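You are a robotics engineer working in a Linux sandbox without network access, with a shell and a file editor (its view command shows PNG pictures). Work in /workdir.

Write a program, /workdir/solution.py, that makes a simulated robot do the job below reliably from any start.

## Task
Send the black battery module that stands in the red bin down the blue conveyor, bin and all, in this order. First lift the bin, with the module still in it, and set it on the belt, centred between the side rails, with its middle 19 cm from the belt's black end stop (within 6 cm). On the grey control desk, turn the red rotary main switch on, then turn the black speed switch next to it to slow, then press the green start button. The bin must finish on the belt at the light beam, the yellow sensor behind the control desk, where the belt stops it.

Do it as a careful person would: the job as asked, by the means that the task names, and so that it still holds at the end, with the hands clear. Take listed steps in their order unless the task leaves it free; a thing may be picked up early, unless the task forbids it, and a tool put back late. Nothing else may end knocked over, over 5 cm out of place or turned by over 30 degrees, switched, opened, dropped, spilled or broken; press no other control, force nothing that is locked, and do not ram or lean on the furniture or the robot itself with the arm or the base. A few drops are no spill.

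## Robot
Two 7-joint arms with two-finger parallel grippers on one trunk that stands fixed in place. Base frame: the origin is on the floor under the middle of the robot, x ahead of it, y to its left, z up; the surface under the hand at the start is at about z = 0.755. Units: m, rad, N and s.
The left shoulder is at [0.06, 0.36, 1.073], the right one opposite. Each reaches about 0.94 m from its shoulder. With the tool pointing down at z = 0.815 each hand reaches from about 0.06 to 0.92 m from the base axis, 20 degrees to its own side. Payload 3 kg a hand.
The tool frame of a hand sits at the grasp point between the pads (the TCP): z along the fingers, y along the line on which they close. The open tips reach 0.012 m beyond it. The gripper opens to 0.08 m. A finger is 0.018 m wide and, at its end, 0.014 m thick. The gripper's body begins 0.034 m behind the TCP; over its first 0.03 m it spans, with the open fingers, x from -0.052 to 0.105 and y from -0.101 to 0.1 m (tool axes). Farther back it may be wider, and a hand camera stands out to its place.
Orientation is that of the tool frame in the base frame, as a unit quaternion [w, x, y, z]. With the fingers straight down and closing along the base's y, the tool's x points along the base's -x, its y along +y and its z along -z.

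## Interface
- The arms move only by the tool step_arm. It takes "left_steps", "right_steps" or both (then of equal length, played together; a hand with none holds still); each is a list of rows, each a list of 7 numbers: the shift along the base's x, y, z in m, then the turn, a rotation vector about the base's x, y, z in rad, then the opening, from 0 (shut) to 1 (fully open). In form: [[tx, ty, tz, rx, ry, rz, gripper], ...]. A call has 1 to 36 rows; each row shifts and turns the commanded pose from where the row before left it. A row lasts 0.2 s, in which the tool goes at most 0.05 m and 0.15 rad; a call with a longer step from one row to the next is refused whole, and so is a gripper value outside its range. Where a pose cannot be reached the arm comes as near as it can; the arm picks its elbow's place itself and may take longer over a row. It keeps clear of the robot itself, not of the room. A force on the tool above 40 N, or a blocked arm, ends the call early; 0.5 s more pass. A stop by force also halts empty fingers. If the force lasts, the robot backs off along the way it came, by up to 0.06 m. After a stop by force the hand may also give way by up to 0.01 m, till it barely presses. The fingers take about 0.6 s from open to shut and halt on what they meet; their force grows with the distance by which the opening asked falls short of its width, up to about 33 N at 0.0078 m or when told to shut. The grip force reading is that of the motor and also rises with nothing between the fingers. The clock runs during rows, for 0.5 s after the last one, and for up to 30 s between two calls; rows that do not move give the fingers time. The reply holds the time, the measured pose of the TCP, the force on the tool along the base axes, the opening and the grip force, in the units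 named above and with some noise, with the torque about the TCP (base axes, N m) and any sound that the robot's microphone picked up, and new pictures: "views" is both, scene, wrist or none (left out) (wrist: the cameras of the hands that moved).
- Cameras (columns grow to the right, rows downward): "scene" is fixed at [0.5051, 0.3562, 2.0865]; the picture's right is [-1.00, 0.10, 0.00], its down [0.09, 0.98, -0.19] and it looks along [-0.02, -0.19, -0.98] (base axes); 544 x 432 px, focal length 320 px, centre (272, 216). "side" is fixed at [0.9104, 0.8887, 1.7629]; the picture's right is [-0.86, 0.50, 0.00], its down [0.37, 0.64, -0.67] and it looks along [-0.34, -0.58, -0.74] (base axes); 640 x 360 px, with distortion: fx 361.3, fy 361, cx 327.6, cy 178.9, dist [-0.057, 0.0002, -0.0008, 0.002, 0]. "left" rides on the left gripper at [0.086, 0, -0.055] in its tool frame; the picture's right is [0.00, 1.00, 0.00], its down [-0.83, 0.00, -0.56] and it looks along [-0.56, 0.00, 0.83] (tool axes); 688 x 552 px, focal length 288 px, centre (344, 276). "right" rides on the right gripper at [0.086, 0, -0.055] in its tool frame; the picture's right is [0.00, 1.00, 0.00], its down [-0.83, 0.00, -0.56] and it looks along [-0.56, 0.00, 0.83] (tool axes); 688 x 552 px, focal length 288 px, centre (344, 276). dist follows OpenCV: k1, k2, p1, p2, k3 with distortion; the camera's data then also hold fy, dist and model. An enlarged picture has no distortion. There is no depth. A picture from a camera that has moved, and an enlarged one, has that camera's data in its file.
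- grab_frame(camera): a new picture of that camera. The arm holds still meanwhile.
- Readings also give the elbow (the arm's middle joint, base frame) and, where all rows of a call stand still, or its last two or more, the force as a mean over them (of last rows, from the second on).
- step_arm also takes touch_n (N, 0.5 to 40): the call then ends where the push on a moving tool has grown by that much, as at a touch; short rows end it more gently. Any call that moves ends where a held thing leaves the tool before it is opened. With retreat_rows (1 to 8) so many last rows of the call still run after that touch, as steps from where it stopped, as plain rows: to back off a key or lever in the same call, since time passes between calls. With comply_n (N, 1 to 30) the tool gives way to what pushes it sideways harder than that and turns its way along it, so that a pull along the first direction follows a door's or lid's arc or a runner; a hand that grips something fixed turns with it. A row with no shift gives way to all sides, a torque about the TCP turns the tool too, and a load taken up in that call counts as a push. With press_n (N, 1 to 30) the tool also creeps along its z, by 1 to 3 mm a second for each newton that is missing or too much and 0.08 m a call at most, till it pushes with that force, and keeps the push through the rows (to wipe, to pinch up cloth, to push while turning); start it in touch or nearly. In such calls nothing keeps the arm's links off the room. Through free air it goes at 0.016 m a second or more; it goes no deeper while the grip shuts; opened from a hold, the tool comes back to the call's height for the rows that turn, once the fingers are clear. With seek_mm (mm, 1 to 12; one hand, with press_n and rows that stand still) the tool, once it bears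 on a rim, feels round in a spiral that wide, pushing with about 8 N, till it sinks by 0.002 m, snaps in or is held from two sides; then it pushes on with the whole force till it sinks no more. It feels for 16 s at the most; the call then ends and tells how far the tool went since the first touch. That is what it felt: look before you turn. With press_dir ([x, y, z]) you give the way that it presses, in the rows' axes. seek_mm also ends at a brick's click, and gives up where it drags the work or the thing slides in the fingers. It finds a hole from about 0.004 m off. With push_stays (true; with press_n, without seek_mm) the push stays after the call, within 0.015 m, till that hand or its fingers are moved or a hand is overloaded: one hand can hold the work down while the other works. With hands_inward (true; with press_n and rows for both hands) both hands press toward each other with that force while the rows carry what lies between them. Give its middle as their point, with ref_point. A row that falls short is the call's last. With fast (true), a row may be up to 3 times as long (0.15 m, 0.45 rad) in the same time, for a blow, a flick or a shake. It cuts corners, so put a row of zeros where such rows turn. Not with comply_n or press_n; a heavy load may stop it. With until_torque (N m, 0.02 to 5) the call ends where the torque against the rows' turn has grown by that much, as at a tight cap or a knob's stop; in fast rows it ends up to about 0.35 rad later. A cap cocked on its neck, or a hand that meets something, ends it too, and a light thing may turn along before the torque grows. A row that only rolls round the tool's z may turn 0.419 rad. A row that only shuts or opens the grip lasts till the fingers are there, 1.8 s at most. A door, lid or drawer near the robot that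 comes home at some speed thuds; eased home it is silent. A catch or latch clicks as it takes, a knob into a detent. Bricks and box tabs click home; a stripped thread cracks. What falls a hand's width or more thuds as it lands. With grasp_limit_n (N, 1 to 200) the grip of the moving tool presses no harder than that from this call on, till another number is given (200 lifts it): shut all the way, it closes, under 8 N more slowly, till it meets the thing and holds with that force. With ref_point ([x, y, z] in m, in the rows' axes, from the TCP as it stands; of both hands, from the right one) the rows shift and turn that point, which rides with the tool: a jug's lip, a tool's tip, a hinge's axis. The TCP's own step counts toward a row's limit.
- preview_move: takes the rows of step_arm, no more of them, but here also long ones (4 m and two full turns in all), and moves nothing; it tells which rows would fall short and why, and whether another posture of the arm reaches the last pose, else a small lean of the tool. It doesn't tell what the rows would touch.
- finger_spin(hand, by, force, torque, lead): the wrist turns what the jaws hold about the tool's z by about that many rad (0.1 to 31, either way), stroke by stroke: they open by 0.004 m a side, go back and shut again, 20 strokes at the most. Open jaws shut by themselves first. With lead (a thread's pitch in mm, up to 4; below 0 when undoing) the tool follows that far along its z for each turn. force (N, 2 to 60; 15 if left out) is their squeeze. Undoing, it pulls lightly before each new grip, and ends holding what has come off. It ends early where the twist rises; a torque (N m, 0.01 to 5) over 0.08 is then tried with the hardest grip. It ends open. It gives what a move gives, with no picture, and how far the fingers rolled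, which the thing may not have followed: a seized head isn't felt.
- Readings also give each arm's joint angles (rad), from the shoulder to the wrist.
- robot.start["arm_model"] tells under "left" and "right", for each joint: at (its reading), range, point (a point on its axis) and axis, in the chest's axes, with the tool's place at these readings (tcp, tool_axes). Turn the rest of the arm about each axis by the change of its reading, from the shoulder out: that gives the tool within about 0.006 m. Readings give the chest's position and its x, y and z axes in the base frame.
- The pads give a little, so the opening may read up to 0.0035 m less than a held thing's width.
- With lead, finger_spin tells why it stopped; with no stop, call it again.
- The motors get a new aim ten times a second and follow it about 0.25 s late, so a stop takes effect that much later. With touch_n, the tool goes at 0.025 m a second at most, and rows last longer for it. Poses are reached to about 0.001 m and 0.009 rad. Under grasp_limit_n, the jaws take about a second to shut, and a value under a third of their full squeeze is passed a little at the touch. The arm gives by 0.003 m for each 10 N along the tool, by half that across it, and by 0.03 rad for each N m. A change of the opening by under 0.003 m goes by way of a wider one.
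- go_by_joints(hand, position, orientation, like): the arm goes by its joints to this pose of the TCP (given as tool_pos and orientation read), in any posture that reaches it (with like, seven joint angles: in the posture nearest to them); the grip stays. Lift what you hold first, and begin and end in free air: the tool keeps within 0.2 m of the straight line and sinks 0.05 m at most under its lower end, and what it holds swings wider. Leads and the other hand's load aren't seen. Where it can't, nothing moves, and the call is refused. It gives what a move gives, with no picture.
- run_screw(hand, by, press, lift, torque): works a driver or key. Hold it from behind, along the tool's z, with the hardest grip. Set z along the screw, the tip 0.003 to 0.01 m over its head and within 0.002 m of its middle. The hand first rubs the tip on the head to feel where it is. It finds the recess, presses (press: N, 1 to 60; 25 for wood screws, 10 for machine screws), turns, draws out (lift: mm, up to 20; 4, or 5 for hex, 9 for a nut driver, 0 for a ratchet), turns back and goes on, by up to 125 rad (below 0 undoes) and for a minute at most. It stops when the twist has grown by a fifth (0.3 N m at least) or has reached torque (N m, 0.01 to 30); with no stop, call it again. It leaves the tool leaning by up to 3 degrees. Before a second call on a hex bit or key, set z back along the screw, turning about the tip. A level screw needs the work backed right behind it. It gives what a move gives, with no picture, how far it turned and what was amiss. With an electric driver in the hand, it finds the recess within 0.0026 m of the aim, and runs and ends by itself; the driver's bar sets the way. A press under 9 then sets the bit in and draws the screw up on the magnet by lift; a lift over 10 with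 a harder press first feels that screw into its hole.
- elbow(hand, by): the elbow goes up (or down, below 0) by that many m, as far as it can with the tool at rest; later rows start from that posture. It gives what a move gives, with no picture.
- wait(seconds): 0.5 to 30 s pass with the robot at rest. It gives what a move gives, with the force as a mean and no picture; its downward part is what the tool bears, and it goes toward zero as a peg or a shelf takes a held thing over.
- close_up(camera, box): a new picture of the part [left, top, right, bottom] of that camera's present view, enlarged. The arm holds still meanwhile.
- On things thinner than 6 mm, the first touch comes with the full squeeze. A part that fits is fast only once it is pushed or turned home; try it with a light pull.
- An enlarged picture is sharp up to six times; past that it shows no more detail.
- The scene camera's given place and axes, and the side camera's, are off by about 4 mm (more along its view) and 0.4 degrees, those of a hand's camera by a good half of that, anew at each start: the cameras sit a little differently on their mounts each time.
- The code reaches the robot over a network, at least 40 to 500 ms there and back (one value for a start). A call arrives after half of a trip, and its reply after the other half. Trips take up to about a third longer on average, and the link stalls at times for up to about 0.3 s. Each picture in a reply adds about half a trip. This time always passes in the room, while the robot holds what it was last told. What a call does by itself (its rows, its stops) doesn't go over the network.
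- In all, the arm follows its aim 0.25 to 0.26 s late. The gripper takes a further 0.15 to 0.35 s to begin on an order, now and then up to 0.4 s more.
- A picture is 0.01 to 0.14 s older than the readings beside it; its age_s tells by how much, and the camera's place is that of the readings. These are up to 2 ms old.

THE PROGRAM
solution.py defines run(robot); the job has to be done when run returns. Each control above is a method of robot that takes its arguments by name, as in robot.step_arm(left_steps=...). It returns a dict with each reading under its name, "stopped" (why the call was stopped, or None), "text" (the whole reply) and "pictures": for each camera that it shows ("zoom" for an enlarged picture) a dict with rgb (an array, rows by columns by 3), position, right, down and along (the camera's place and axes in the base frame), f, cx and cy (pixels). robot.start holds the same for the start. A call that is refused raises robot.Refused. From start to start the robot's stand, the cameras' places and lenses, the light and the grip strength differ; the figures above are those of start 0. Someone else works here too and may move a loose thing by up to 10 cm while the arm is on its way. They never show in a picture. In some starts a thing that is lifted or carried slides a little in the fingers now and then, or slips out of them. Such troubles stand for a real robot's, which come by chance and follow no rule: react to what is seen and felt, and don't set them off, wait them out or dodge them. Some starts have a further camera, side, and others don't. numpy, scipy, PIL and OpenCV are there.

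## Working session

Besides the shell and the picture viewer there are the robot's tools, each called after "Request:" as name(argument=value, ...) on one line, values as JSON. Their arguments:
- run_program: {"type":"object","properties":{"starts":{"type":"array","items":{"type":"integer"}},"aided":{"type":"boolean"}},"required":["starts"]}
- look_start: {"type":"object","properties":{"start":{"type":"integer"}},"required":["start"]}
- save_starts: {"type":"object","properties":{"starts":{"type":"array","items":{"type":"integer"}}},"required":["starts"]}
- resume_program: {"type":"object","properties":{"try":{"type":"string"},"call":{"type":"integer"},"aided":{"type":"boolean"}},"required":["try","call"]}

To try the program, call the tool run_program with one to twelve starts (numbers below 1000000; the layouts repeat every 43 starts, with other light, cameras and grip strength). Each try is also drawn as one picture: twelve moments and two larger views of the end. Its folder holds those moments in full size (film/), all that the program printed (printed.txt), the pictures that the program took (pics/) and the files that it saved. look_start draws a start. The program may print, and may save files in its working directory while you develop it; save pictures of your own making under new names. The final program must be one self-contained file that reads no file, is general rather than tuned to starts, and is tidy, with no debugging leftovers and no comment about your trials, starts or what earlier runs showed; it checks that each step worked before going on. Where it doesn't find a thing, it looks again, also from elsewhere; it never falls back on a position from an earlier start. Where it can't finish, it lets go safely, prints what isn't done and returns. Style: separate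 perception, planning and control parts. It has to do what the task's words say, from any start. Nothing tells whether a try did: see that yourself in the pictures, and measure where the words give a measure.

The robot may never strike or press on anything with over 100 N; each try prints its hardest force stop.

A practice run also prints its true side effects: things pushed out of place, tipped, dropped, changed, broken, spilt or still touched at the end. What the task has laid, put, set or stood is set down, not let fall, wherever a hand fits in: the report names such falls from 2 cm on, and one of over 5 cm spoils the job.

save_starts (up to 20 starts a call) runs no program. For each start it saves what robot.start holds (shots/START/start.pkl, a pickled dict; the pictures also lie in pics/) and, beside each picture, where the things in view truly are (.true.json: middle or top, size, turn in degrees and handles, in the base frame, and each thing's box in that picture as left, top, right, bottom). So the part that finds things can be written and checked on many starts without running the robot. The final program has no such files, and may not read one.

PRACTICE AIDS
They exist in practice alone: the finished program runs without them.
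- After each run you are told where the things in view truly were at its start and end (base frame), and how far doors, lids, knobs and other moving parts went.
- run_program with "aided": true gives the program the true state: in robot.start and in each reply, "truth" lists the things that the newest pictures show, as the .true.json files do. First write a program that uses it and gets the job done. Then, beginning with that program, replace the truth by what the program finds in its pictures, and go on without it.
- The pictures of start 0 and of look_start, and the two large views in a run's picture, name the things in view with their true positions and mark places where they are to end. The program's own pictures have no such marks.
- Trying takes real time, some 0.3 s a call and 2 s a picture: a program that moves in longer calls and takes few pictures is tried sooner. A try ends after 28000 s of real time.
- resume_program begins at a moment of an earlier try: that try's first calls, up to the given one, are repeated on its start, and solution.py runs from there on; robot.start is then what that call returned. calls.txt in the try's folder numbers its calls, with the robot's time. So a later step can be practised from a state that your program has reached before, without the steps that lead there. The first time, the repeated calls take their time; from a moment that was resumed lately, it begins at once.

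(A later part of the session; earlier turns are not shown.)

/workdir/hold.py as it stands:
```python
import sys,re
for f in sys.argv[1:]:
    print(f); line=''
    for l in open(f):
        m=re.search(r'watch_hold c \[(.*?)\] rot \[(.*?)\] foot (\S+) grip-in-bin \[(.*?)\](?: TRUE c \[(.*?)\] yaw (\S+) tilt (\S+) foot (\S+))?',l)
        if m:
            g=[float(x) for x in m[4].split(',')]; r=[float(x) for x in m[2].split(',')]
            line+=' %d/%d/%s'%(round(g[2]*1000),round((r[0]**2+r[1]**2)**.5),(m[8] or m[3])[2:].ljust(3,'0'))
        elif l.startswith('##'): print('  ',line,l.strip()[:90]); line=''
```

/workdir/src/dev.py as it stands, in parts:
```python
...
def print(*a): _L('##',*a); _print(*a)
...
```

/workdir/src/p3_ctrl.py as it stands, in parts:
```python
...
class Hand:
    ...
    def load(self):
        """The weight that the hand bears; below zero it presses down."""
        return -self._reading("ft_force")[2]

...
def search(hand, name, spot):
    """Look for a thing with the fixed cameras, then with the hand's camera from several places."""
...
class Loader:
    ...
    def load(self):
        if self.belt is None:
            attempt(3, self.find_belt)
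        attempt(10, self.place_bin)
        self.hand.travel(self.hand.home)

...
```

Request:
run_program(starts=[19,22,20,21,25,23,24,28], aided=true)

```text
start 19: the program ran to its end; ended at 135 s after 88 calls; force stops 0; side effects: none; picture: runs/018_start19/film.png
truly, at the start (base frame, m): reject bin middle [0.58, 0.7, 0.831], turned 0.0 degrees; conveyor loading spot top [0.835, 0.28, 0.76], turned -90.0 degrees; bench main switch middle [0.505, -0.44, 0.769], turned to -45.0 degrees (shut -45.0, open 45.0); belt speed switch middle [0.505, -0.37, 0.769], turned to 45.0 degrees (shut -45.0, open 45.0); belt start button middle [0.505, -0.16, 0.765], slid to -0.0 (shut 0.0, open 0.004); conveyor light beam top [0.835, -0.32, 0.76], turned -90.0 degrees; belt direction switch middle [0.505, -0.295, 0.769], turned to 45.0 degrees (shut -45.0, open 45.0); belt stop button middle [0.505, -0.22, 0.765], slid to -0.0 (shut 0.0, open 0.004); battery module middle [0.58, 0.77, 0.855], turned -90.0 degrees; bench emergency stop middle [0.6, -0.42, 0.789], slid to 0.0 (shut 0.0, open 0.008); test button middle [0.525, 0.0, 0.75], slid to -0.0 (shut 0.0, open 0.004); small wooden pallet middle [0.65, 0.75, 0.738], turned -90.0 degrees
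truly, at the end (base frame, m): reject bin middle [0.835, 0.283, 0.82], turned -1.0 degrees; conveyor loading spot top [0.835, 0.28, 0.76], turned -90.0 degrees; bench main switch middle [0.505, -0.44, 0.769], turned to -45.0 degrees (shut -45.0, open 45.0); belt speed switch middle [0.505, -0.37, 0.769], turned to 45.0 degrees (shut -45.0, open 45.0); belt start button middle [0.505, -0.16, 0.765], slid to -0.0 (shut 0.0, open 0.004); conveyor light beam top [0.835, -0.32, 0.76], turned -90.0 degrees; belt direction switch middle [0.505, -0.295, 0.769], turned to 45.0 degrees (shut -45.0, open 45.0); belt stop button middle [0.505, -0.22, 0.765], slid to -0.0 (shut 0.0, open 0.004); bench emergency stop middle [0.6, -0.42, 0.789], slid to 0.0 (shut 0.0, open 0.008); test button middle [0.525, 0.0, 0.75], slid to -0.0 (shut 0.0, open 0.004)
truly, parts that move: bench main switch turns from -45 (shut) to 45 (open) degrees: -45 at the start, -45 to -45 on the way, -45 at the end; belt speed switch turns from -45 (shut) to 45 (open) degrees: 45 at the start, 45 to 45 on the way, 45 at the end; belt start button slides from 0 (shut) to 4 (open) mm: -0 at the start, -0 to -0 on the way, -0 at the end; belt direction switch turns from -45 (shut) to 45 (open) degrees: 45 at the start, 45 to 45 on the way, 45 at the end; belt stop button slides from 0 (shut) to 4 (open) mm: -0 at the start, -0 to -0 on the way, -0 at the end; bench emergency stop slides from 0 (shut) to 8 (open) mm: 0 at the start, 0 to 0 on the way, 0 at the end; test button slides from 0 (shut) to 4 (open) mm: -0 at the start, -0 to -0 on the way, -0 at the end; charger switch turns from -45 (shut) to 45 (open) degrees: -45 at the start, -45 to -45 on the way, -45 at the end
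Trying again: injected.
loaded

start 22: the program ran to its end; ended at 118 s after 86 calls; force stops 0; side effects: none; picture: runs/018_start22/film.png
truly, at the start (base frame, m): reject bin middle [0.58, 0.7, 0.831], turned 0.0 degrees; conveyor loading spot top [0.835, 0.28, 0.76], turned -90.0 degrees; bench main switch middle [0.505, -0.44, 0.769], turned to -45.0 degrees (shut -45.0, open 45.0); belt speed switch middle [0.505, -0.37, 0.769], turned to 45.0 degrees (shut -45.0, open 45.0); belt start button middle [0.505, -0.16, 0.765], slid to -0.0 (shut 0.0, open 0.004); conveyor light beam top [0.835, -0.32, 0.76], turned -90.0 degrees; belt direction switch middle [0.505, -0.295, 0.769], turned to 45.0 degrees (shut -45.0, open 45.0); bench emergency stop middle [0.6, -0.42, 0.789], slid to 0.0 (shut 0.0, open 0.008); battery module middle [0.58, 0.77, 0.855], turned -90.0 degrees; belt stop button middle [0.505, -0.22, 0.765], slid to -0.0 (shut 0.0, open 0.004); small wooden pallet middle [0.65, 0.75, 0.738], turned -90.0 degrees; rag middle [0.62, 0.36, 0.708], its own corners [[0.557, 0.424, 0.706], [0.556, 0.418, 0.708], [0.56, 0.418, 0.709], [0.563, 0.422, 0.711]], 27% lying open
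truly, at the end (base frame, m): reject bin middle [0.833, 0.284, 0.82], turned 0.0 degrees; conveyor loading spot top [0.835, 0.28, 0.76], turned -90.0 degrees; bench main switch middle [0.505, -0.44, 0.769], turned to -45.0 degrees (shut -45.0, open 45.0); belt speed switch middle [0.505, -0.37, 0.769], turned to 45.0 degrees (shut -45.0, open 45.0); belt start button middle [0.505, -0.16, 0.765], slid to -0.0 (shut 0.0, open 0.004); conveyor light beam top [0.835, -0.32, 0.76], turned -90.0 degrees; belt direction switch middle [0.505, -0.295, 0.769], turned to 45.0 degrees (shut -45.0, open 45.0); bench emergency stop middle [0.6, -0.42, 0.789], slid to 0.0 (shut 0.0, open 0.008); belt stop button middle [0.505, -0.22, 0.765], slid to -0.0 (shut 0.0, open 0.004); small wooden pallet middle [0.65, 0.75, 0.738], turned -90.0 degrees; rag middle [0.62, 0.36, 0.708], its own corners [[0.557, 0.424, 0.706], [0.556, 0.418, 0.708], [0.56, 0.418, 0.709], [0.563, 0.422, 0.711]], 27% lying open
truly, parts that move: bench main switch turns from -45 (shut) to 45 (open) degrees: -45 at the start, -45 to -45 on the way, -45 at the end; belt speed switch turns from -45 (shut) to 45 (open) degrees: 45 at the start, 45 to 45 on the way, 45 at the end; belt start button slides from 0 (shut) to 4 (open) mm: -0 at the start, -0 to -0 on the way, -0 at the end; belt direction switch turns from -45 (shut) to 45 (open) degrees: 45 at the start, 45 to 45 on the way, 45 at the end; bench emergency stop slides from 0 (shut) to 8 (open) mm: 0 at the start, 0 to 0 on the way, 0 at the end; belt stop button slides from 0 (shut) to 4 (open) mm: -0 at the start, -0 to -0 on the way, -0 at the end; charger switch turns from -45 (shut) to 45 (open) degrees: -45 at the start, -45 to -45 on the way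, -45 at the end; test button slides from 0 (shut) to 4 (open) mm: -0 at the start, -0 to -0 on the way, -0 at the end
Trying again: injected.
loaded

start 20: the program ran to its end; ended at 112 s after 83 calls; force stops 0; side effects: none; picture: runs/018_start20/film.png
truly, at the start (base frame, m): reject bin middle [0.58, 0.65, 0.831], turned 0.0 degrees; conveyor loading spot top [0.835, 0.23, 0.76], turned -90.0 degrees; bench main switch middle [0.505, -0.49, 0.769], turned to -45.0 degrees (shut -45.0, open 45.0); belt speed switch middle [0.505, -0.42, 0.769], turned to 45.0 degrees (shut -45.0, open 45.0); belt start button middle [0.505, -0.21, 0.765], slid to -0.0 (shut 0.0, open 0.004); conveyor light beam top [0.835, -0.37, 0.76], turned -90.0 degrees; bench emergency stop middle [0.6, -0.47, 0.789], slid to 0.0 (shut 0.0, open 0.008); belt direction switch middle [0.505, -0.345, 0.769], turned to 45.0 degrees (shut -45.0, open 45.0); belt stop button middle [0.505, -0.27, 0.765], slid to -0.0 (shut 0.0, open 0.004); battery module middle [0.58, 0.72, 0.855], turned -90.0 degrees
truly, at the end (base frame, m): reject bin middle [0.836, 0.237, 0.82], turned 0.0 degrees; conveyor loading spot top [0.835, 0.23, 0.76], turned -90.0 degrees; bench main switch middle [0.505, -0.49, 0.769], turned to -45.0 degrees (shut -45.0, open 45.0); belt speed switch middle [0.505, -0.42, 0.769], turned to 45.0 degrees (shut -45.0, open 45.0); belt start button middle [0.505, -0.21, 0.765], slid to -0.0 (shut 0.0, open 0.004); conveyor light beam top [0.835, -0.37, 0.76], turned -90.0 degrees; bench emergency stop middle [0.6, -0.47, 0.789], slid to 0.0 (shut 0.0, open 0.008); belt direction switch middle [0.505, -0.345, 0.769], turned to 45.0 degrees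 (shut -45.0, open 45.0); belt stop button middle [0.505, -0.27, 0.765], slid to -0.0 (shut 0.0, open 0.004)
truly, parts that move: bench main switch turns from -45 (shut) to 45 (open) degrees: -45 at the start, -45 to -45 on the way, -45 at the end; belt speed switch turns from -45 (shut) to 45 (open) degrees: 45 at the start, 45 to 45 on the way, 45 at the end; belt start button slides from 0 (shut) to 4 (open) mm: -0 at the start, -0 to -0 on the way, -0 at the end; bench emergency stop slides from 0 (shut) to 8 (open) mm: 0 at the start, 0 to 0 on the way, 0 at the end; belt direction switch turns from -45 (shut) to 45 (open) degrees: 45 at the start, 45 to 45 on the way, 45 at the end; belt stop button slides from 0 (shut) to 4 (open) mm: -0 at the start, -0 to -0 on the way, -0 at the end; test button slides from 0 (shut) to 4 (open) mm: -0 at the start, -0 to -0 on the way, -0 at the end
Trying again: injected.
loaded

start 21: the program ran to its end; ended at 119 s after 87 calls; force stops 0; side effects: none; picture: runs/018_start21/film.png
truly, at the start (base frame, m): reject bin middle [0.58, 0.6, 0.831], turned 0.0 degrees; conveyor loading spot top [0.835, 0.18, 0.76], turned -90.0 degrees; bench main switch middle [0.505, -0.54, 0.769], turned to -45.0 degrees (shut -45.0, open 45.0); belt speed switch middle [0.505, -0.47, 0.769], turned to 45.0 degrees (shut -45.0, open 45.0); belt start button middle [0.505, -0.26, 0.765], slid to -0.0 (shut 0.0, open 0.004); conveyor light beam top [0.835, -0.42, 0.76], turned -90.0 degrees; battery module middle [0.58, 0.67, 0.855], turned -90.0 degrees; belt direction switch middle [0.505, -0.395, 0.769], turned to 45.0 degrees (shut -45.0, open 45.0); small wooden pallet middle [0.65, 0.65, 0.738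], turned -90.0 degrees; belt stop button middle [0.505, -0.32, 0.765], slid to -0.0 (shut 0.0, open 0.004); bench emergency stop middle [0.6, -0.52, 0.789], slid to 0.0 (shut 0.0, open 0.008); rag middle [0.62, 0.26, 0.708], its own corners [[0.557, 0.324, 0.706], [0.556, 0.318, 0.708], [0.56, 0.318, 0.709], [0.563, 0.322, 0.711]], 27% lying open
truly, at the end (base frame, m): reject bin middle [0.833, 0.184, 0.82], turned 1.0 degrees; conveyor loading spot top [0.835, 0.18, 0.76], turned -90.0 degrees; bench main switch middle [0.505, -0.54, 0.769], turned to -45.0 degrees (shut -45.0, open 45.0); belt speed switch middle [0.505, -0.47, 0.769], turned to 45.0 degrees (shut -45.0, open 45.0); belt start button middle [0.505, -0.26, 0.765], slid to -0.0 (shut 0.0, open 0.004); conveyor light beam top [0.835, -0.42, 0.76], turned -90.0 degrees; belt direction switch middle [0.505, -0.395, 0.769], turned to 45.0 degrees (shut -45.0, open 45.0); small wooden pallet middle [0.65, 0.65, 0.738], turned -90.0 degrees; belt stop button middle [0.505, -0.32, 0.765], slid to -0.0 (shut 0.0, open 0.004); bench emergency stop middle [0.6, -0.52, 0.789], slid to 0.0 (shut 0.0, open 0.008); rag middle [0.62, 0.26, 0.708], its own corners [[0.557, 0.324, 0.706], [0.556, 0.318, 0.708], [0.56, 0.318, 0.709], [0.563, 0.322, 0.711]], 27% lying open
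truly, parts that move: bench main switch turns from -45 (shut) to 45 (open) degrees: -45 at the start, -45 to -45 on the way, -45 at the end; belt speed switch turns from -45 (shut) to 45 (open) degrees: 45 at the start, 45 to 45 on the way, 45 at the end; belt start button slides from 0 (shut) to 4 (open) mm: -0 at the start, -0 to -0 on the way, -0 at the end; belt direction switch turns from -45 (shut) to 45 (open) degrees: 45 at the start, 45 to 45 on the way, 45 at the end; belt stop button slides from 0 (shut) to 4 (open) mm: -0 at the start, -0 to -0 on the way, -0 at the end; bench emergency stop slides from 0 (shut) to 8 (open) mm: 0 at the start, 0 to 0 on the way, 0 at the end; test button slides from 0 (shut) to 4 (open) mm: -0 at the start, -0 to -0 on the way, -0 at the end; sprung contact pin slides from 0 (shut) to 3 (open) mm: -0 at the start, -0 to -0 on the way, -0 at the end
Trying again: injected.
loaded

start 25: the program ran to its end; ended at 140 s after 87 calls; force stops 0; side effects: none; picture: runs/018_start25/film.png
truly, at the start (base frame, m): reject bin middle [0.58, 0.7, 0.831], turned 0.0 degrees; conveyor loading spot top [0.835, 0.28, 0.76], turned -90.0 degrees; bench main switch middle [0.505, -0.44, 0.769], turned to -45.0 degrees (shut -45.0, open 45.0); belt speed switch middle [0.505, -0.37, 0.769], turned to 45.0 degrees (shut -45.0, open 45.0); belt start button middle [0.505, -0.16, 0.765], slid to -0.0 (shut 0.0, open 0.004); conveyor light beam top [0.835, -0.32, 0.76], turned -90.0 degrees; bench emergency stop middle [0.6, -0.42, 0.789], slid to 0.0 (shut 0.0, open 0.008); belt direction switch middle [0.505, -0.295, 0.769], turned to 45.0 degrees (shut -45.0, open 45.0); belt stop button middle [0.505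, -0.22, 0.765], slid to -0.0 (shut 0.0, open 0.004); battery module middle [0.58, 0.77, 0.855], turned -90.0 degrees
truly, at the end (base frame, m): reject bin middle [0.833, 0.284, 0.82], turned 0.0 degrees; conveyor loading spot top [0.835, 0.28, 0.76], turned -90.0 degrees; bench main switch middle [0.505, -0.44, 0.769], turned to -45.0 degrees (shut -45.0, open 45.0); belt speed switch middle [0.505, -0.37, 0.769], turned to 45.0 degrees (shut -45.0, open 45.0); belt start button middle [0.505, -0.16, 0.765], slid to -0.0 (shut 0.0, open 0.004); conveyor light beam top [0.835, -0.32, 0.76], turned -90.0 degrees; bench emergency stop middle [0.6, -0.42, 0.789], slid to 0.0 (shut 0.0, open 0.008); belt direction switch middle [0.505, -0.295, 0.769], turned to 45.0 degrees (shut -45.0, open 45.0); belt stop button middle [0.505, -0.22, 0.765], slid to -0.0 (shut 0.0, open 0.004)
truly, parts that move: bench main switch turns from -45 (shut) to 45 (open) degrees: -45 at the start, -45 to -45 on the way, -45 at the end; belt speed switch turns from -45 (shut) to 45 (open) degrees: 45 at the start, 45 to 45 on the way, 45 at the end; belt start button slides from 0 (shut) to 4 (open) mm: -0 at the start, -0 to -0 on the way, -0 at the end; bench emergency stop slides from 0 (shut) to 8 (open) mm: 0 at the start, 0 to 0 on the way, 0 at the end; belt direction switch turns from -45 (shut) to 45 (open) degrees: 45 at the start, 45 to 45 on the way, 45 at the end; belt stop button slides from 0 (shut) to 4 (open) mm: -0 at the start, -0 to -0 on the way, -0 at the end; test button slides from 0 (shut) to 4 (open) mm: -0 at the start, -0 to -0 on the way, -0 at the end; sprung contact pin slides from 0 (shut) to 3 (open) mm: -0 at the start, -0 to -0 on the way, -0 at the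 end
Trying again: injected.
loaded

start 23: the program ran to its end; ended at 130 s after 87 calls; force stops 0; side effects: none; picture: runs/018_start23/film.png
truly, at the start (base frame, m): reject bin middle [0.58, 0.65, 0.831], turned 0.0 degrees; conveyor loading spot top [0.835, 0.23, 0.76], turned -90.0 degrees; bench main switch middle [0.505, -0.49, 0.769], turned to -45.0 degrees (shut -45.0, open 45.0); belt speed switch middle [0.505, -0.42, 0.769], turned to 45.0 degrees (shut -45.0, open 45.0); belt start button middle [0.505, -0.21, 0.765], slid to -0.0 (shut 0.0, open 0.004); conveyor light beam top [0.835, -0.37, 0.76], turned -90.0 degrees; belt direction switch middle [0.505, -0.345, 0.769], turned to 45.0 degrees (shut -45.0, open 45.0); belt stop button middle [0.505, -0.27, 0.765], slid to -0.0 (shut 0.0, open 0.004); bench emergency stop middle [0.6, -0.47, 0.789], slid to 0.0 (shut 0.0, open 0.008); battery module middle [0.58, 0.72, 0.855], turned -90.0 degrees; test button middle [0.525, -0.05, 0.75], slid to -0.0 (shut 0.0, open 0.004)
truly, at the end (base frame, m): reject bin middle [0.831, 0.239, 0.82], turned 0.0 degrees; conveyor loading spot top [0.835, 0.23, 0.76], turned -90.0 degrees; bench main switch middle [0.505, -0.49, 0.769], turned to -45.0 degrees (shut -45.0, open 45.0); belt speed switch middle [0.505, -0.42, 0.769], turned to 45.0 degrees (shut -45.0, open 45.0); belt start button middle [0.505, -0.21, 0.765], slid to -0.0 (shut 0.0, open 0.004); conveyor light beam top [0.835, -0.37, 0.76], turned -90.0 degrees; belt direction switch middle [0.505, -0.345, 0.769], turned to 45.0 degrees (shut -45.0, open 45.0); belt stop button middle [0.505, -0.27, 0.765], slid to -0.0 (shut 0.0, open 0.004); bench emergency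 stop middle [0.6, -0.47, 0.789], slid to 0.0 (shut 0.0, open 0.008); test button middle [0.525, -0.05, 0.75], slid to -0.0 (shut 0.0, open 0.004)
truly, parts that move: bench main switch turns from -45 (shut) to 45 (open) degrees: -45 at the start, -45 to -45 on the way, -45 at the end; belt speed switch turns from -45 (shut) to 45 (open) degrees: 45 at the start, 45 to 45 on the way, 45 at the end; belt start button slides from 0 (shut) to 4 (open) mm: -0 at the start, -0 to -0 on the way, -0 at the end; belt direction switch turns from -45 (shut) to 45 (open) degrees: 45 at the start, 45 to 45 on the way, 45 at the end; belt stop button slides from 0 (shut) to 4 (open) mm: -0 at the start, -0 to -0 on the way, -0 at the end; bench emergency stop slides from 0 (shut) to 8 (open) mm: 0 at the start, 0 to 0 on the way, 0 at the end; test button slides from 0 (shut) to 4 (open) mm: -0 at the start, -0 to -0 on the way, -0 at the end; charger switch turns from -45 (shut) to 45 (open) degrees: -45 at the start, -45 to -45 on the way, -45 at the end
Trying again: injected.
loaded

start 24: the program ran to its end; ended at 139 s after 87 calls; force stops 0; side effects: none; picture: runs/018_start24/film.png
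truly, at the start (base frame, m): reject bin middle [0.58, 0.6, 0.831], turned 0.0 degrees; conveyor loading spot top [0.835, 0.18, 0.76], turned -90.0 degrees; bench main switch middle [0.505, -0.54, 0.769], turned to -45.0 degrees (shut -45.0, open 45.0); belt speed switch middle [0.505, -0.47, 0.769], turned to 45.0 degrees (shut -45.0, open 45.0); belt start button middle [0.505, -0.26, 0.765], slid to -0.0 (shut 0.0, open 0.004); conveyor light beam top [0.835, -0.42, 0.76], turned -90.0 degrees; belt direction switch middle [0.505, -0.395, 0.769], turned to 45.0 degrees (shut -45.0, open 45.0); belt stop button middle [0.505, -0.32, 0.765], slid to -0.0 (shut 0.0, open 0.004); test button middle [0.525, -0.1, 0.75], slid to -0.0 (shut 0.0, open 0.004); bench emergency stop middle [0.6, -0.52, 0.789], slid to 0.0 (shut 0.0, open 0.008)
truly, at the end (base frame, m): reject bin middle [0.829, 0.187, 0.82], turned 1.0 degrees; conveyor loading spot top [0.835, 0.18, 0.76], turned -90.0 degrees; bench main switch middle [0.505, -0.54, 0.769], turned to -45.0 degrees (shut -45.0, open 45.0); belt speed switch middle [0.505, -0.47, 0.769], turned to 45.0 degrees (shut -45.0, open 45.0); belt start button middle [0.505, -0.26, 0.765], slid to -0.0 (shut 0.0, open 0.004); conveyor light beam top [0.835, -0.42, 0.76], turned -90.0 degrees; belt direction switch middle [0.505, -0.395, 0.769], turned to 45.0 degrees (shut -45.0, open 45.0); belt stop button middle [0.505, -0.32, 0.765], slid to -0.0 (shut 0.0, open 0.004); sprung contact pin middle [0.56, 0.012, 0.739], slid to -0.0 (shut 0.0, open 0.003); sprung contact pin middle [0.56, 0.035, 0.739], slid to -0.0 (shut 0.0, open 0.003); test button middle [0.525, -0.1, 0.75], slid to -0.0 (shut 0.0, open 0.004); bench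 emergency stop middle [0.6, -0.52, 0.789], slid to 0.0 (shut 0.0, open 0.008)
truly, parts that move: bench main switch turns from -45 (shut) to 45 (open) degrees: -45 at the start, -45 to -45 on the way, -45 at the end; belt speed switch turns from -45 (shut) to 45 (open) degrees: 45 at the start, 45 to 45 on the way, 45 at the end; belt start button slides from 0 (shut) to 4 (open) mm: -0 at the start, -0 to -0 on the way, -0 at the end; belt direction switch turns from -45 (shut) to 45 (open) degrees: 45 at the start, 45 to 45 on the way, 45 at the end; belt stop button slides from 0 (shut) to 4 (open) mm: -0 at the start, -0 to -0 on the way, -0 at the end; test button slides from 0 (shut) to 4 (open) mm: -0 at the start, -0 to -0 on the way, -0 at the end; bench emergency stop slides from 0 (shut) to 8 (open) mm: 0 at the start, 0 to 0 on the way, 0 at the end; charger switch turns from -45 (shut) to 45 (open) degrees: -45 at the start, -45 to -45 on the way, -45 at the end
Trying again: injected.
loaded

start 28: the program ran to its end; ended at 108 s after 85 calls; force stops 0; side effects: none; picture: runs/018_start28/film.png
truly, at the start (base frame, m): reject bin middle [0.58, 0.7, 0.831], turned 0.0 degrees; conveyor loading spot top [0.835, 0.28, 0.76], turned -90.0 degrees; bench main switch middle [0.505, -0.44, 0.769], turned to -45.0 degrees (shut -45.0, open 45.0); belt speed switch middle [0.505, -0.37, 0.769], turned to 45.0 degrees (shut -45.0, open 45.0); belt start button middle [0.505, -0.16, 0.765], slid to -0.0 (shut 0.0, open 0.004); conveyor light beam top [0.835, -0.32, 0.76], turned -90.0 degrees; bench emergency stop middle [0.6, -0.42, 0.789], slid to 0.0 (shut 0.0, open 0.008); belt direction switch middle [0.505, -0.295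, 0.769], turned to 45.0 degrees (shut -45.0, open 45.0); belt stop button middle [0.505, -0.22, 0.765], slid to -0.0 (shut 0.0, open 0.004); battery module middle [0.58, 0.77, 0.855], turned -90.0 degrees
truly, at the end (base frame, m): reject bin middle [0.837, 0.286, 0.82], turned 1.0 degrees; conveyor loading spot top [0.835, 0.28, 0.76], turned -90.0 degrees; bench main switch middle [0.505, -0.44, 0.769], turned to -45.0 degrees (shut -45.0, open 45.0); belt speed switch middle [0.505, -0.37, 0.769], turned to 45.0 degrees (shut -45.0, open 45.0); belt start button middle [0.505, -0.16, 0.765], slid to -0.0 (shut 0.0, open 0.004); conveyor light beam top [0.835, -0.32, 0.76], turned -90.0 degrees; bench emergency stop middle [0.6, -0.42, 0.789], slid to 0.0 (shut 0.0, open 0.008); belt direction switch middle [0.505, -0.295, 0.769], turned to 45.0 degrees (shut -45.0, open 45.0); belt stop button middle [0.505, -0.22, 0.765], slid to -0.0 (shut 0.0, open 0.004)
truly, parts that move: bench main switch turns from -45 (shut) to 45 (open) degrees: -45 at the start, -45 to -45 on the way, -45 at the end; belt speed switch turns from -45 (shut) to 45 (open) degrees: 45 at the start, 45 to 45 on the way, 45 at the end; belt start button slides from 0 (shut) to 4 (open) mm: -0 at the start, -0 to -0 on the way, -0 at the end; bench emergency stop slides from 0 (shut) to 8 (open) mm: 0 at the start, 0 to 0 on the way, 0 at the end; belt direction switch turns from -45 (shut) to 45 (open) degrees: 45 at the start, 45 to 45 on the way, 45 at the end; belt stop button slides from 0 (shut) to 4 (open) mm: -0 at the start, -0 to -0 on the way, -0 at the end; test button slides from 0 (shut) to 4 (open) mm: -0 at the start, -0 to -0 on the way, -0 at the end; sprung contact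 pin slides from 0 (shut) to 3 (open) mm: -0 at the start, -0 to -0 on the way, -0 at the end
Trying again: injected.
loaded
```

```bash
cd /workdir; for s in 19 22 20 21 25 23 24 28; do echo "== $s"; sed -n '/INJECT/,$p' runs/018_start$s/log.txt | grep -v -e " pic " -e agree -e plan_grasp -e find_module | sed -e 's/grip-in-bin.*TRUE/TRUE/' -e 's/M \[.*gap/gap/' | awk '/INJECT/||/watch_hold/&&w++<1||/measure_bin/&&m++<3||/step/&&s++<1||/touch_n.: 4/' | cut -c1-175; done; python hold.py runs/018_start2[35]/log.txt
```

```text
== 19
## INJECT at 0.205
34 step l t 53.7 p [0.7156, 0.695, 0.8833] F [1.9, -0.8, 0.7] gap 0.0106 33.5  
   = watch_hold c [0.8041, 0.6737, 0.8254] rot [0.1, 0.1, 0.7] foot 0.765 TRUE c [0.8, 0.679, 0.831] yaw 0.0 tilt 0 foot 0.771 mod [0.795, 0.751, 0.855]
   = measure_bin c [0.8034, 0.6726, 0.8316] rot [-0.0, 0.0, 0.1] foot 0.772 TRUE c [0.8, 0.679, 0.831] yaw 0.0 tilt 0 foot 0.771 mod [0.795, 0.751, 0.855]
   = measure_bin c [0.8026, 0.674, 0.8284] rot [-0.0, 0.0, 0.1] foot 0.768 TRUE c [0.8, 0.679, 0.831] yaw 0.0 tilt 0 foot 0.771 mod [0.795, 0.751, 0.855]
   = measure_bin c [0.8031, 0.6743, 0.8262] rot [0.0, 0.0, -0.1] foot 0.766 TRUE c [0.8, 0.679, 0.831] yaw 0.0 tilt 0 foot 0.771 mod [0.795, 0.751, 0.855]
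47 step l t 72.5 p [0.7198, 0.7027, 0.8598] F [-0.1, -0.3, -0.1] gap 0.0484 0.0 {'touch_n': 4} stopped in row 16 (left hand): the force on the tool changed by as much as was a
== 22
## INJECT at 0.15
38 step l t 52.1 p [0.7331, 0.6362, 0.898] F [-1.1, -1.5, 0.6] gap 0.0097 21.4  
   = watch_hold c [0.8133, 0.6135, 0.8682] rot [-1.0, -1.6, 1.3] foot 0.804 TRUE c [0.819, 0.626, 0.841] yaw 1.0 tilt 4 foot 0.771 mod [0.813, 0.718, 0.858]
   = measure_bin c [0.8186, 0.622, 0.8476] rot [-0.0, -0.0, 0.4] foot 0.788 TRUE c [0.82, 0.626, 0.841] yaw 1.0 tilt 4 foot 0.771 mod [0.814, 0.719, 0.858]
   = measure_bin c [0.8193, 0.625, 0.8421] rot [-4.0, 0.1, 0.8] foot 0.773 TRUE c [0.82, 0.626, 0.841] yaw 1.0 tilt 4 foot 0.771 mod [0.814, 0.719, 0.858]
   = measure_bin c [0.8194, 0.6252, 0.8411] rot [-4.2, 0.4, 0.8] foot 0.771 TRUE c [0.82, 0.626, 0.841] yaw 1.0 tilt 4 foot 0.771 mod [0.814, 0.719, 0.858]
51 step l t 69.2 p [0.7347, 0.6727, 0.8637] F [-0.3, 0.3, 0.3] gap 0.0482 0.0 {'touch_n': 4} stopped in row 18 (left hand): the force on the tool changed by as much as was ask
== 20
## INJECT at 0.09
40 step l t 52.0 p [0.7439, 0.5352, 0.9043] F [-1.3, 1.6, -0.1] gap 0.0066 41.7  
   = watch_hold c [0.8251, 0.5083, 0.8711] rot [-1.6, -2.1, 0.1] foot 0.805 TRUE c [0.829, 0.521, 0.843] yaw 0.0 tilt 5 foot 0.771 mod [0.824, 0.614, 0.859]
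   = measure_bin c [0.8341, 0.5209, 0.849] rot [-4.6, -4.7, 0.0] foot 0.772 TRUE c [0.829, 0.521, 0.843] yaw 0.0 tilt 5 foot 0.771 mod [0.824, 0.614, 0.859]
   = measure_bin c [0.8314, 0.521, 0.8439] rot [-4.8, -0.1, -0.2] foot 0.773 TRUE c [0.829, 0.521, 0.843] yaw 0.0 tilt 5 foot 0.771 mod [0.824, 0.614, 0.859]
   = measure_bin c [0.8316, 0.5202, 0.8425] rot [-4.9, 0.1, -0.2] foot 0.771 TRUE c [0.829, 0.521, 0.843] yaw 0.0 tilt 5 foot 0.771 mod [0.824, 0.614, 0.859]
53 step l t 68.7 p [0.7479, 0.5681, 0.8666] F [0.5, -0.2, 0.3] gap 0.0487 0.0 {'touch_n': 4} stopped in row 17 (left hand): the force on the tool changed by as much as was ask
== 21
## INJECT at 0.03
44 step l t 60.0 p [0.751, 0.4232, 0.8824] F [-2.3, -2.0, 3.7] gap 0.0101 34.1  
   = watch_hold c [0.8283, 0.3997, 0.8588] rot [-0.6, -2.2, 0.7] foot 0.794 TRUE c [0.835, 0.412, 0.848] yaw 0.0 tilt 8 foot 0.77 mod [0.837, 0.495, 0.861]
   = measure_bin c [0.8339, 0.4152, 0.8538] rot [-7.1, -4.9, 0.3] foot 0.771 TRUE c [0.835, 0.412, 0.848] yaw 0.0 tilt 8 foot 0.77 mod [0.837, 0.495, 0.861]
   = measure_bin c [0.8319, 0.4139, 0.8491] rot [-7.2, -0.2, 0.3] foot 0.773 TRUE c [0.835, 0.412, 0.848] yaw 0.0 tilt 8 foot 0.77 mod [0.837, 0.495, 0.861]
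   = measure_bin c [0.8327, 0.4134, 0.8486] rot [-7.5, 0.3, 0.2] foot 0.771 TRUE c [0.835, 0.412, 0.848] yaw 0.0 tilt 8 foot 0.77 mod [0.837, 0.495, 0.861]
57 step l t 77.8 p [0.7501, 0.4547, 0.869] F [-0.4, 0.3, 0.3] gap 0.0481 0.1 {'touch_n': 4} stopped in row 18 (left hand): the force on the tool changed by as much as was aske
== 25
## INJECT at -0.02
46 step l t 75.5 p [0.7519, 0.4668, 0.8961] F [1.4, 0.0, 1.8] gap 0.011 21.1  
   = watch_hold c [0.834, 0.4606, 0.8531] rot [-11.4, -0.2, 1.7] foot 0.768 TRUE c [0.836, 0.467, 0.857] yaw 1.0 tilt 12 foot 0.77 mod [0.831, 0.561, 0.862]
   = measure_bin c [0.8334, 0.4657, 0.8585] rot [-11.0, -0.2, 1.1] foot 0.774 TRUE c [0.836, 0.467, 0.857] yaw 1.0 tilt 11 foot 0.77 mod [0.831, 0.561, 0.862]
   = measure_bin c [0.8334, 0.4624, 0.8546] rot [-11.0, -0.3, 1.2] foot 0.770 TRUE c [0.836, 0.467, 0.857] yaw 1.0 tilt 11 foot 0.77 mod [0.831, 0.561, 0.862]
   = measure_bin c [0.834, 0.4622, 0.8538] rot [-11.3, 0.2, 1.1] foot 0.768 TRUE c [0.836, 0.467, 0.857] yaw 1.0 tilt 11 foot 0.77 mod [0.831, 0.561, 0.862]
59 step l t 95.0 p [0.747, 0.5117, 0.8731] F [-1.1, -0.3, 0.5] gap 0.0485 0.1 {'touch_n': 4} stopped in row 17 (left hand): the force on the tool changed by as much as was ask
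== 23
## INJECT at -0.07
48 step l t 72.0 p [0.7525, 0.3668, 0.8931] F [0.5, -0.1, 2.6] gap 0.0099 36.3  
   = watch_hold c [0.8346, 0.338, 0.8667] rot [5.6, 2.3, -0.1] foot 0.791 TRUE c [0.837, 0.347, 0.839] yaw 0.0 tilt 9 foot 0.759 mod [0.828, 0.391, 0.87]
   = measure_bin c [0.8352, 0.3431, 0.844] rot [10.0, 0.1, -0.2] foot 0.762 TRUE c [0.837, 0.346, 0.839] yaw 0.0 tilt 8 foot 0.759 mod [0.836, 0.387, 0.87]
   = measure_bin c [0.8366, 0.3434, 0.8379] rot [8.4, -0.1, -0.3] foot 0.759 TRUE c [0.837, 0.346, 0.839] yaw 0.0 tilt 8 foot 0.759 mod [0.836, 0.387, 0.87]
   = measure_bin c [0.8366, 0.3426, 0.8373] rot [8.5, -0.2, -0.1] foot 0.758 TRUE c [0.837, 0.346, 0.839] yaw 0.0 tilt 8 foot 0.759 mod [0.836, 0.387, 0.87]
61 step l t 90.7 p [0.7515, 0.3402, 0.865] F [0.0, 0.0, 0.7] gap 0.048 0.0 {'touch_n': 4} stopped in row 18 (left hand): the force on the tool changed by as much as was asked;
== 24
## INJECT at -0.12
50 step l t 81.6 p [0.7527, 0.2694, 0.8933] F [1.8, -1.5, -0.4] gap 0.0089 39.4  
   = watch_hold c [0.837, 0.245, 0.8562] rot [5.5, 0.9, 1.0] foot 0.782 TRUE c [0.838, 0.249, 0.836] yaw 0.0 tilt 7 foot 0.759 mod [0.827, 0.29, 0.865]
   = measure_bin c [0.8359, 0.2477, 0.8401] rot [8.4, 0.6, 0.3] foot 0.760 TRUE c [0.838, 0.249, 0.836] yaw 0.0 tilt 7 foot 0.759 mod [0.836, 0.287, 0.864]
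   = measure_bin c [0.8375, 0.2482, 0.8346] rot [6.9, -0.5, 0.3] foot 0.758 TRUE c [0.838, 0.249, 0.836] yaw 0.0 tilt 7 foot 0.759 mod [0.836, 0.287, 0.864]
   = measure_bin c [0.8377, 0.2473, 0.8336] rot [6.9, -0.3, 0.7] foot 0.758 TRUE c [0.838, 0.249, 0.836] yaw 0.0 tilt 7 foot 0.759 mod [0.836, 0.287, 0.864]
63 step l t 102.0 p [0.7526, 0.2412, 0.8613] F [0.6, -0.4, 0.9] gap 0.048 0.1 {'touch_n': 4} stopped in row 17 (left hand): the force on the tool changed by as much as was ask
== 28
## INJECT at -0.155
50 step l t 65.8 p [0.7543, 0.3416, 0.8868] F [-2.6, -0.1, 0.5] gap 0.0047 41.2  
   = watch_hold c [0.8403, 0.3177, 0.8426] rot [-1.2, -0.2, 0.9] foot 0.780 TRUE c [0.841, 0.319, 0.82] yaw 0.0 tilt 0 foot 0.76 mod [0.84, 0.386, 0.844]
   = measure_bin c [0.8416, 0.3204, 0.8262] rot [0.0, -0.0, 0.1] foot 0.766 TRUE c [0.841, 0.319, 0.82] yaw 0.0 tilt 0 foot 0.76 mod [0.84, 0.386, 0.844]
   = measure_bin c [0.8426, 0.3222, 0.8204] rot [-0.0, -0.0, -0.3] foot 0.760 TRUE c [0.841, 0.319, 0.82] yaw 0.0 tilt 0 foot 0.76 mod [0.84, 0.386, 0.844]
   = measure_bin c [0.8427, 0.3211, 0.8197] rot [0.0, -0.0, -0.1] foot 0.760 TRUE c [0.841, 0.319, 0.82] yaw 0.0 tilt 0 foot 0.76 mod [0.84, 0.386, 0.844]
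63 step l t 81.4 p [0.7584, 0.3434, 0.8474] F [0.0, 0.4, -0.1] gap 0.0485 0.1 {'touch_n': 4} stopped in row 17 (left hand): the force on the tool changed by as much as was ask
runs/018_start23/log.txt
    89/2/771 90/3/790 89/1/788 90/0/793 90/0/788 90/0/791 88/1/787 89/0/790 90/0/806 90/0/808 90/0/806 90/0/805 90/0/803 90/0/803 90/0/804 ## INJECT at -0.07
    80/6/759 ## Trying again: injected.
    88/9/759 87/9/782 88/1/801 88/0/803 87/0/802 88/0/800 89/1/771 90/0/772 ## loaded
runs/018_start25/log.txt
    92/1/771 92/2/789 92/0/790 93/0/789 92/0/792 92/0/790 92/0/790 93/0/791 93/0/810 92/0/812 92/0/811 92/0/808 92/0/806 93/1/806 ## INJECT at -0.02
    104/11/770 ## Trying again: injected.
    91/11/770 91/11/771 91/1/810 92/1/802 92/0/806 93/1/805 93/1/807 93/1/774 93/0/776 ## loaded
```

```bash
cd /workdir; python - <<'E'
import pickle,numpy as np
S=[pickle.load(open(f'shots/{k}/start.pkl','rb')) for k in range(60)]
for h in ('left','right'):
    P=np.array([s[h+'_tool_pos'] for s in S]); print(h,P.min(0),P.max(0),np.percentile(P[:,1],[5,25,50,75,95]).round(2))
    Q=np.array([s[h+'_orientation'] for s in S]); print(Q.min(0),Q.max(0))
print(sum('side' in s['pictures'] for s in S))
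print(np.ptp([s['chest position'] for s in S],axis=0) if 'chest position' in S[0] else list(S[0]))
P=np.array([s['left_tool_pos'] for s in S]); print(np.argsort(P[:,1])[:5],np.argsort(P[:,2])[:5]); P=np.array([s['right_tool_pos'] for s in S]); print(np.argsort(-P[:,1])[:5],P[np.argsort(-P[:,1])[:5]])
print([k for k,s in enumerate(S) if 'side' not in s['pictures']])
E
sed -n '/^class Operator/,$p' src/p3_ctrl.py
```

```text
left [ 0.4066 -0.0149  1.0264] [0.6012 0.5664 1.1347] [0.01 0.05 0.51 0.54 0.57]
[0. 0. 1. 0.] [0. 0. 1. 0.]
right [ 0.3379 -0.5049  1.0293] [ 0.5694 -0.2882  1.1309] [-0.48 -0.43 -0.4  -0.36 -0.34]
[0. 0. 1. 0.] [0. 0. 1. 0.]
60
[0.0004 0.0006 0.0006]
[46  6  5 24 39] [ 0  6 14 58 13]
[19 13 53 38 15] [[ 0.4306 -0.2882  1.0765]
 [ 0.4237 -0.3056  1.0293]
 [ 0.4964 -0.3253  1.0785]
 [ 0.4578 -0.338   1.1204]
 [ 0.389  -0.3453  1.0772]]
[]
class Operator:
    """Works the control desk with the right hand."""

    # Bearings of the pointers, counted from straight ahead, as the desk's labels give them.
    MAIN_ON, SPEED_SLOW = -45.0, 45.0
    HOVER = 0.075

    def __init__(self, robot):
        self.hand = Hand(robot, "right")
        self.desk = None

    def find_desk(self):
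        """Find the controls and, by looking from two places, their heights."""
        rough = search(self.hand, "control desk", spot_desk)
        facing = turn("z", rough.ahead)
        for back, apart, height in ((0.04, 0.06, 0.28), (0.0, 0.04, 0.26), (0.08, 0.05, 0.31)):
            views = [self.hand.look_from(rough.middle + facing.apply([-back, aside, height]),
                                         facing * FINGERS_DOWN) for aside in (apart, -apart)]
            self.desk = measure_desk([(view, spot_desk(view)) for view in views])
            if self.desk is not None:
                return
        self.hand.travel(self.hand.home)
        raise Setback("the controls weren't seen clearly")

    def hover(self, control, heading):
        """Go to the place straight above a control."""
        target = Pose(control + self.HOVER * UP, fingers_down(heading))
        self.hand.travel(target, target.origin[2])

    def inspect(self, control, heading, read):
        """Read a control with the camera straight above it."""
        hand = self.hand
        target = hand.with_camera_at(control + (self.HOVER - hand.camera[2]) * UP, fingers_down(heading))
        hand.travel(target, target.origin[2])
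        reading = read(hand.look(), control)
        if reading is None:
            raise Setback("a control wasn't recognised from above")
        return reading

    def turn_switch(self, name, wanted):
        hand, ahead = self.hand, self.desk.ahead
        knob = getattr(self.desk, name)
        first, second = (self.inspect(knob, ahead + by, read_knob) for by in (wanted, -wanted))
        knob, pointer = centre_of_turn(first.centre, second.centre, -2 * wanted), second.pointer
        missing = wrapped(ahead + wanted - pointer)
        if abs(missing) < 12:
            return
        heading = ahead + wrapped(2 * (pointer - ahead)) / 2
        hand.grip(0.3)
        self.hover(knob, heading)
        try:
            hand.go(Pose(knob + 0.022 * UP, fingers_down(heading)), stride=0.02)
            grasp = knob - 0.003 * UP
            if not hand.move(Pose(grasp, fingers_down(heading)), stride=0.0015, touch_n=4):
                if hand.pose.origin[2] > knob[2] + 0.007:
                    raise Setback(f"the fingers didn't get down beside the {name.replace('_', ' ')}")
                grasp[2] = hand.pose.origin[2] + 0.004
                hand.move(Pose(grasp, fingers_down(heading)))
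            hand.grip(0.0, grasp_limit_n=15)
            if not 0.005 < hand.gap < 0.015:
                raise Setback(f"the fingers didn't close on the {name.replace('_', ' ')}")
            hand.move(Pose(grasp, fingers_down(heading + missing)), swing=0.1, settle=2)
        finally:
            hand.grip(0.3)
            hand.rise_to(knob[2] + self.HOVER)
        pointer = self.inspect(knob, ahead + wanted, read_knob).pointer
        if abs(wrapped(ahead + wanted - pointer)) > 12:
            raise Setback(f"the {name.replace('_', ' ')} isn't in its position")

    def press_start(self, force):
        hand, ahead = self.hand, self.desk.ahead
        first, second = (self.inspect(self.desk.start_button, ahead + by, read_button) for by in (45, -45))
        button = centre_of_turn(first.centre, second.centre, -90)
        hand.grip(0.0)
        self.hover(button, ahead)
        hand.go(Pose(button + 0.04 * UP, fingers_down(ahead)), stride=0.02)
        hand.move(Pose(button - 0.008 * UP, fingers_down(ahead)), stride=0.002, touch_n=force)
        hand.rise_to(button[2] + self.HOVER)

    def overlook_belt(self):
        """Draw back to a place from which the camera sees the belt behind the desk."""
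        hand, facing = self.hand, turn("z", self.desk.ahead)
        place = self.desk.middle + facing.apply([-0.05, 0.0, 0.42])
        hand.travel(hand.with_camera_at(place, facing * turn("y", -20) * FINGERS_DOWN))

    def clear_away(self):
        self.hand.grip(max(self.hand.opening, 0.3))
        self.hand.rise_to(WORK_HEIGHT + 0.25)


class Job:
    """The steps of the task in their order."""

    def __init__(self, robot):
        self.robot = robot
        self.loader, self.operator = Loader(robot), Operator(robot)
        self.steps = [("set the bin on the belt", self.loader.load),
                      ("turn the main switch on", self.switch_on),
                      ("turn the speed switch to slow", self.select_slow),
                      ("send the bin to the light beam", self.send)]

    def switch_on(self):
        attempt(3, self.operator.find_desk)
        seen = spot_bin(fixed_view(self.robot, "scene"))
        if seen is None or np.linalg.norm(seen.origin - self.loader.bin.origin) > 0.04:
            self.loader.load()
        attempt(3, self.operator.turn_switch, "main_switch", Operator.MAIN_ON)

    def select_slow(self):
        attempt(3, self.operator.turn_switch, "speed_switch", Operator.SPEED_SLOW)

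    def send(self):
        belt, operator = self.loader.belt, self.operator
        operator.overlook_belt()
        beam = search(operator.hand, "light beam", lambda view: spot_sensor(view, belt, operator.desk.middle))
        for force in (8, 12, 16):
            attempt(3, operator.press_start, force)
            operator.overlook_belt()
            travelled = self.wait_for_bin()
            if travelled < -LOADING_DISTANCE - 0.08:
                break
        else:
            raise Setback("the belt didn't start")
        if abs(travelled - BIN_RIM[1] - beam) > 0.08:
            raise Setback("the bin didn't stop at the light beam")

    def wait_for_bin(self):
        """Watch the bin until it stands still; returns its place along the belt."""
        hand, last = self.operator.hand, np.inf
        for _ in range(20):
            hand.rest(3.0)
            seen = measure_bin(hand.look()) or search(hand, "bin", spot_bin)
            place = self.loader.belt.pose.to_local(seen.origin)[1]
            if abs(place - last) < 0.015:
                return place
            last = place
        raise Setback("the bin didn't come to rest")

    def give_up(self):
        for release in (self.loader.let_go, self.operator.clear_away):
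            try:
                release()
            except self.robot.Refused as refusal:
                print(f"A hand couldn't be drawn back: {refusal}")


def run(robot):
    job = Job(robot)
    for index, (_, step) in enumerate(job.steps):
        try:
            step()
        except (Setback, robot.Refused) as problem:
            job.give_up()
            print(f"Stopped: {problem}. Not done: {'; '.join(name for name, _ in job.steps[index:])}.")
            return
    print("Done: the bin stands on the belt at the light beam.")
```

```bash
cd /workdir; cat > mb.py <<'E'
import re,sys,numpy as np
E=[];flips=0;none=0
for f in sys.argv[1:]:
    for l in open(f):
        if 'measure_bin None' in l: none+=1; print(f,l.strip()[:120])
        if 'find_module None' in l: print(f,l.strip())
        m=re.search(r'measure_bin c \[(.*?)\] rot \[(.*?)\] foot \S+ TRUE c \[(.*?)\] yaw (\S+) tilt (\S+)',l)
        if m:
            c,r,t=(np.array(eval(m[i])) for i in (1,2,3))
            if abs(r[2])>90: flips+=1; print(f,l.strip()[:170]); continue
            e=[*(c-t)*1000,r[2]-float(m[4]),np.hypot(*r[:2])-float(m[5])]; E.append(e)
            if abs(e[4])>2.5 or max(map(abs,e[:2]))>8 or abs(e[2])>13: print(f,l.strip()[:170])
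E=np.array(E); print(len(E),'flips',flips,'none',none,'mean',E.mean(0).round(1),'sd',E.std(0).round(1),'min',E.min(0).round(1),'max',E.max(0).round(1))
E
python mb.py runs/01[578]*/log.txt runs/016_start{8,9,10,11,12,13}/log.txt | cut -c1-200; python - <<'E'
import json
t=json.load(open('/workdir/shots/0/pics/000_right.true.json'))
t=t.get('things',t) if isinstance(t,dict) else t
for x in t:
    if 'emerg' in x['name'] or 'start' in x['name']: print(x)
E
```

```text
runs/015_start5/log.txt = measure_bin c [0.842, -0.3089, 0.8205] rot [-0.0, 0.0, -0.3] foot 0.761 TRUE c [0.834, -0.308, 0.82] yaw 0.0 tilt 0 foot 0.76 mod [0.834, -0.238, 0.844]
runs/015_start5/log.txt = measure_bin c [0.842, -0.3089, 0.8205] rot [-0.0, 0.0, -0.3] foot 0.761 TRUE c [0.834, -0.308, 0.82] yaw 0.0 tilt 0 foot 0.76 mod [0.834, -0.238, 0.844]
runs/017_start14/log.txt = measure_bin c [0.8395, 0.2335, 0.8271] rot [2.4, -1.7, 1.1] foot 0.759 TRUE c [0.837, 0.239, 0.82] yaw 1.0 tilt 0 foot 0.76 mod [0.836, 0.309, 0.844]
runs/017_start15/log.txt = measure_bin c [0.8333, 0.182, 0.8338] rot [0.0, 0.0, 0.8] foot 0.774 TRUE c [0.834, 0.185, 0.82] yaw 1.0 tilt 0 foot 0.76 mod [0.834, 0.255, 0.844]
runs/017_start7/log.txt = measure_bin c [0.831, 0.2827, 0.836] rot [-0.0, 0.0, 0.1] foot 0.776 TRUE c [0.833, 0.285, 0.82] yaw 0.0 tilt 0 foot 0.76 mod [0.835, 0.357, 0.844]
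runs/018_start22/log.txt = measure_bin c [0.8186, 0.622, 0.8476] rot [-0.0, -0.0, 0.4] foot 0.788 TRUE c [0.82, 0.626, 0.841] yaw 1.0 tilt 4 foot 0.771 mod [0.814, 0.719, 0.858]
runs/016_start8/log.txt = measure_bin c [0.8274, 0.2295, 0.8353] rot [0.0, 0.0, 0.6] foot 0.775 TRUE c [0.832, 0.231, 0.82] yaw 1.0 tilt 0 foot 0.76 mod [0.831, 0.301, 0.844]
163 flips 0 none 0 mean [-0.2 -1.4  3.6 -0.1  0.1] sd [2.6 2.1 4.3 0.3 0.5] min [-5.  -7.2 -5.  -1.1 -4. ] max [ 8.   3.2 16.   0.7  2.9]
{'name': 'belt start button', 'centre': [0.505, -0.26, 0.765], 'handles': [[0.505, -0.26, 0.77]], 'moves': 'slides', 'axis': [0.0, 0.0, -1.0], 'now': -0.0, 'shut_open': [0.0, 0.004], 'box': [498, 127, 524, 151]}
{'name': 'bench emergency stop', 'centre': [0.6, -0.52, 0.789], 'handles': [[0.6, -0.52, 0.793]], 'moves': 'slides', 'axis': [0.0, 0.0, -1.0], 'now': 0.0, 'shut_open': [0.0, 0.008], 'box': [271, 209, 304, 241]}
```

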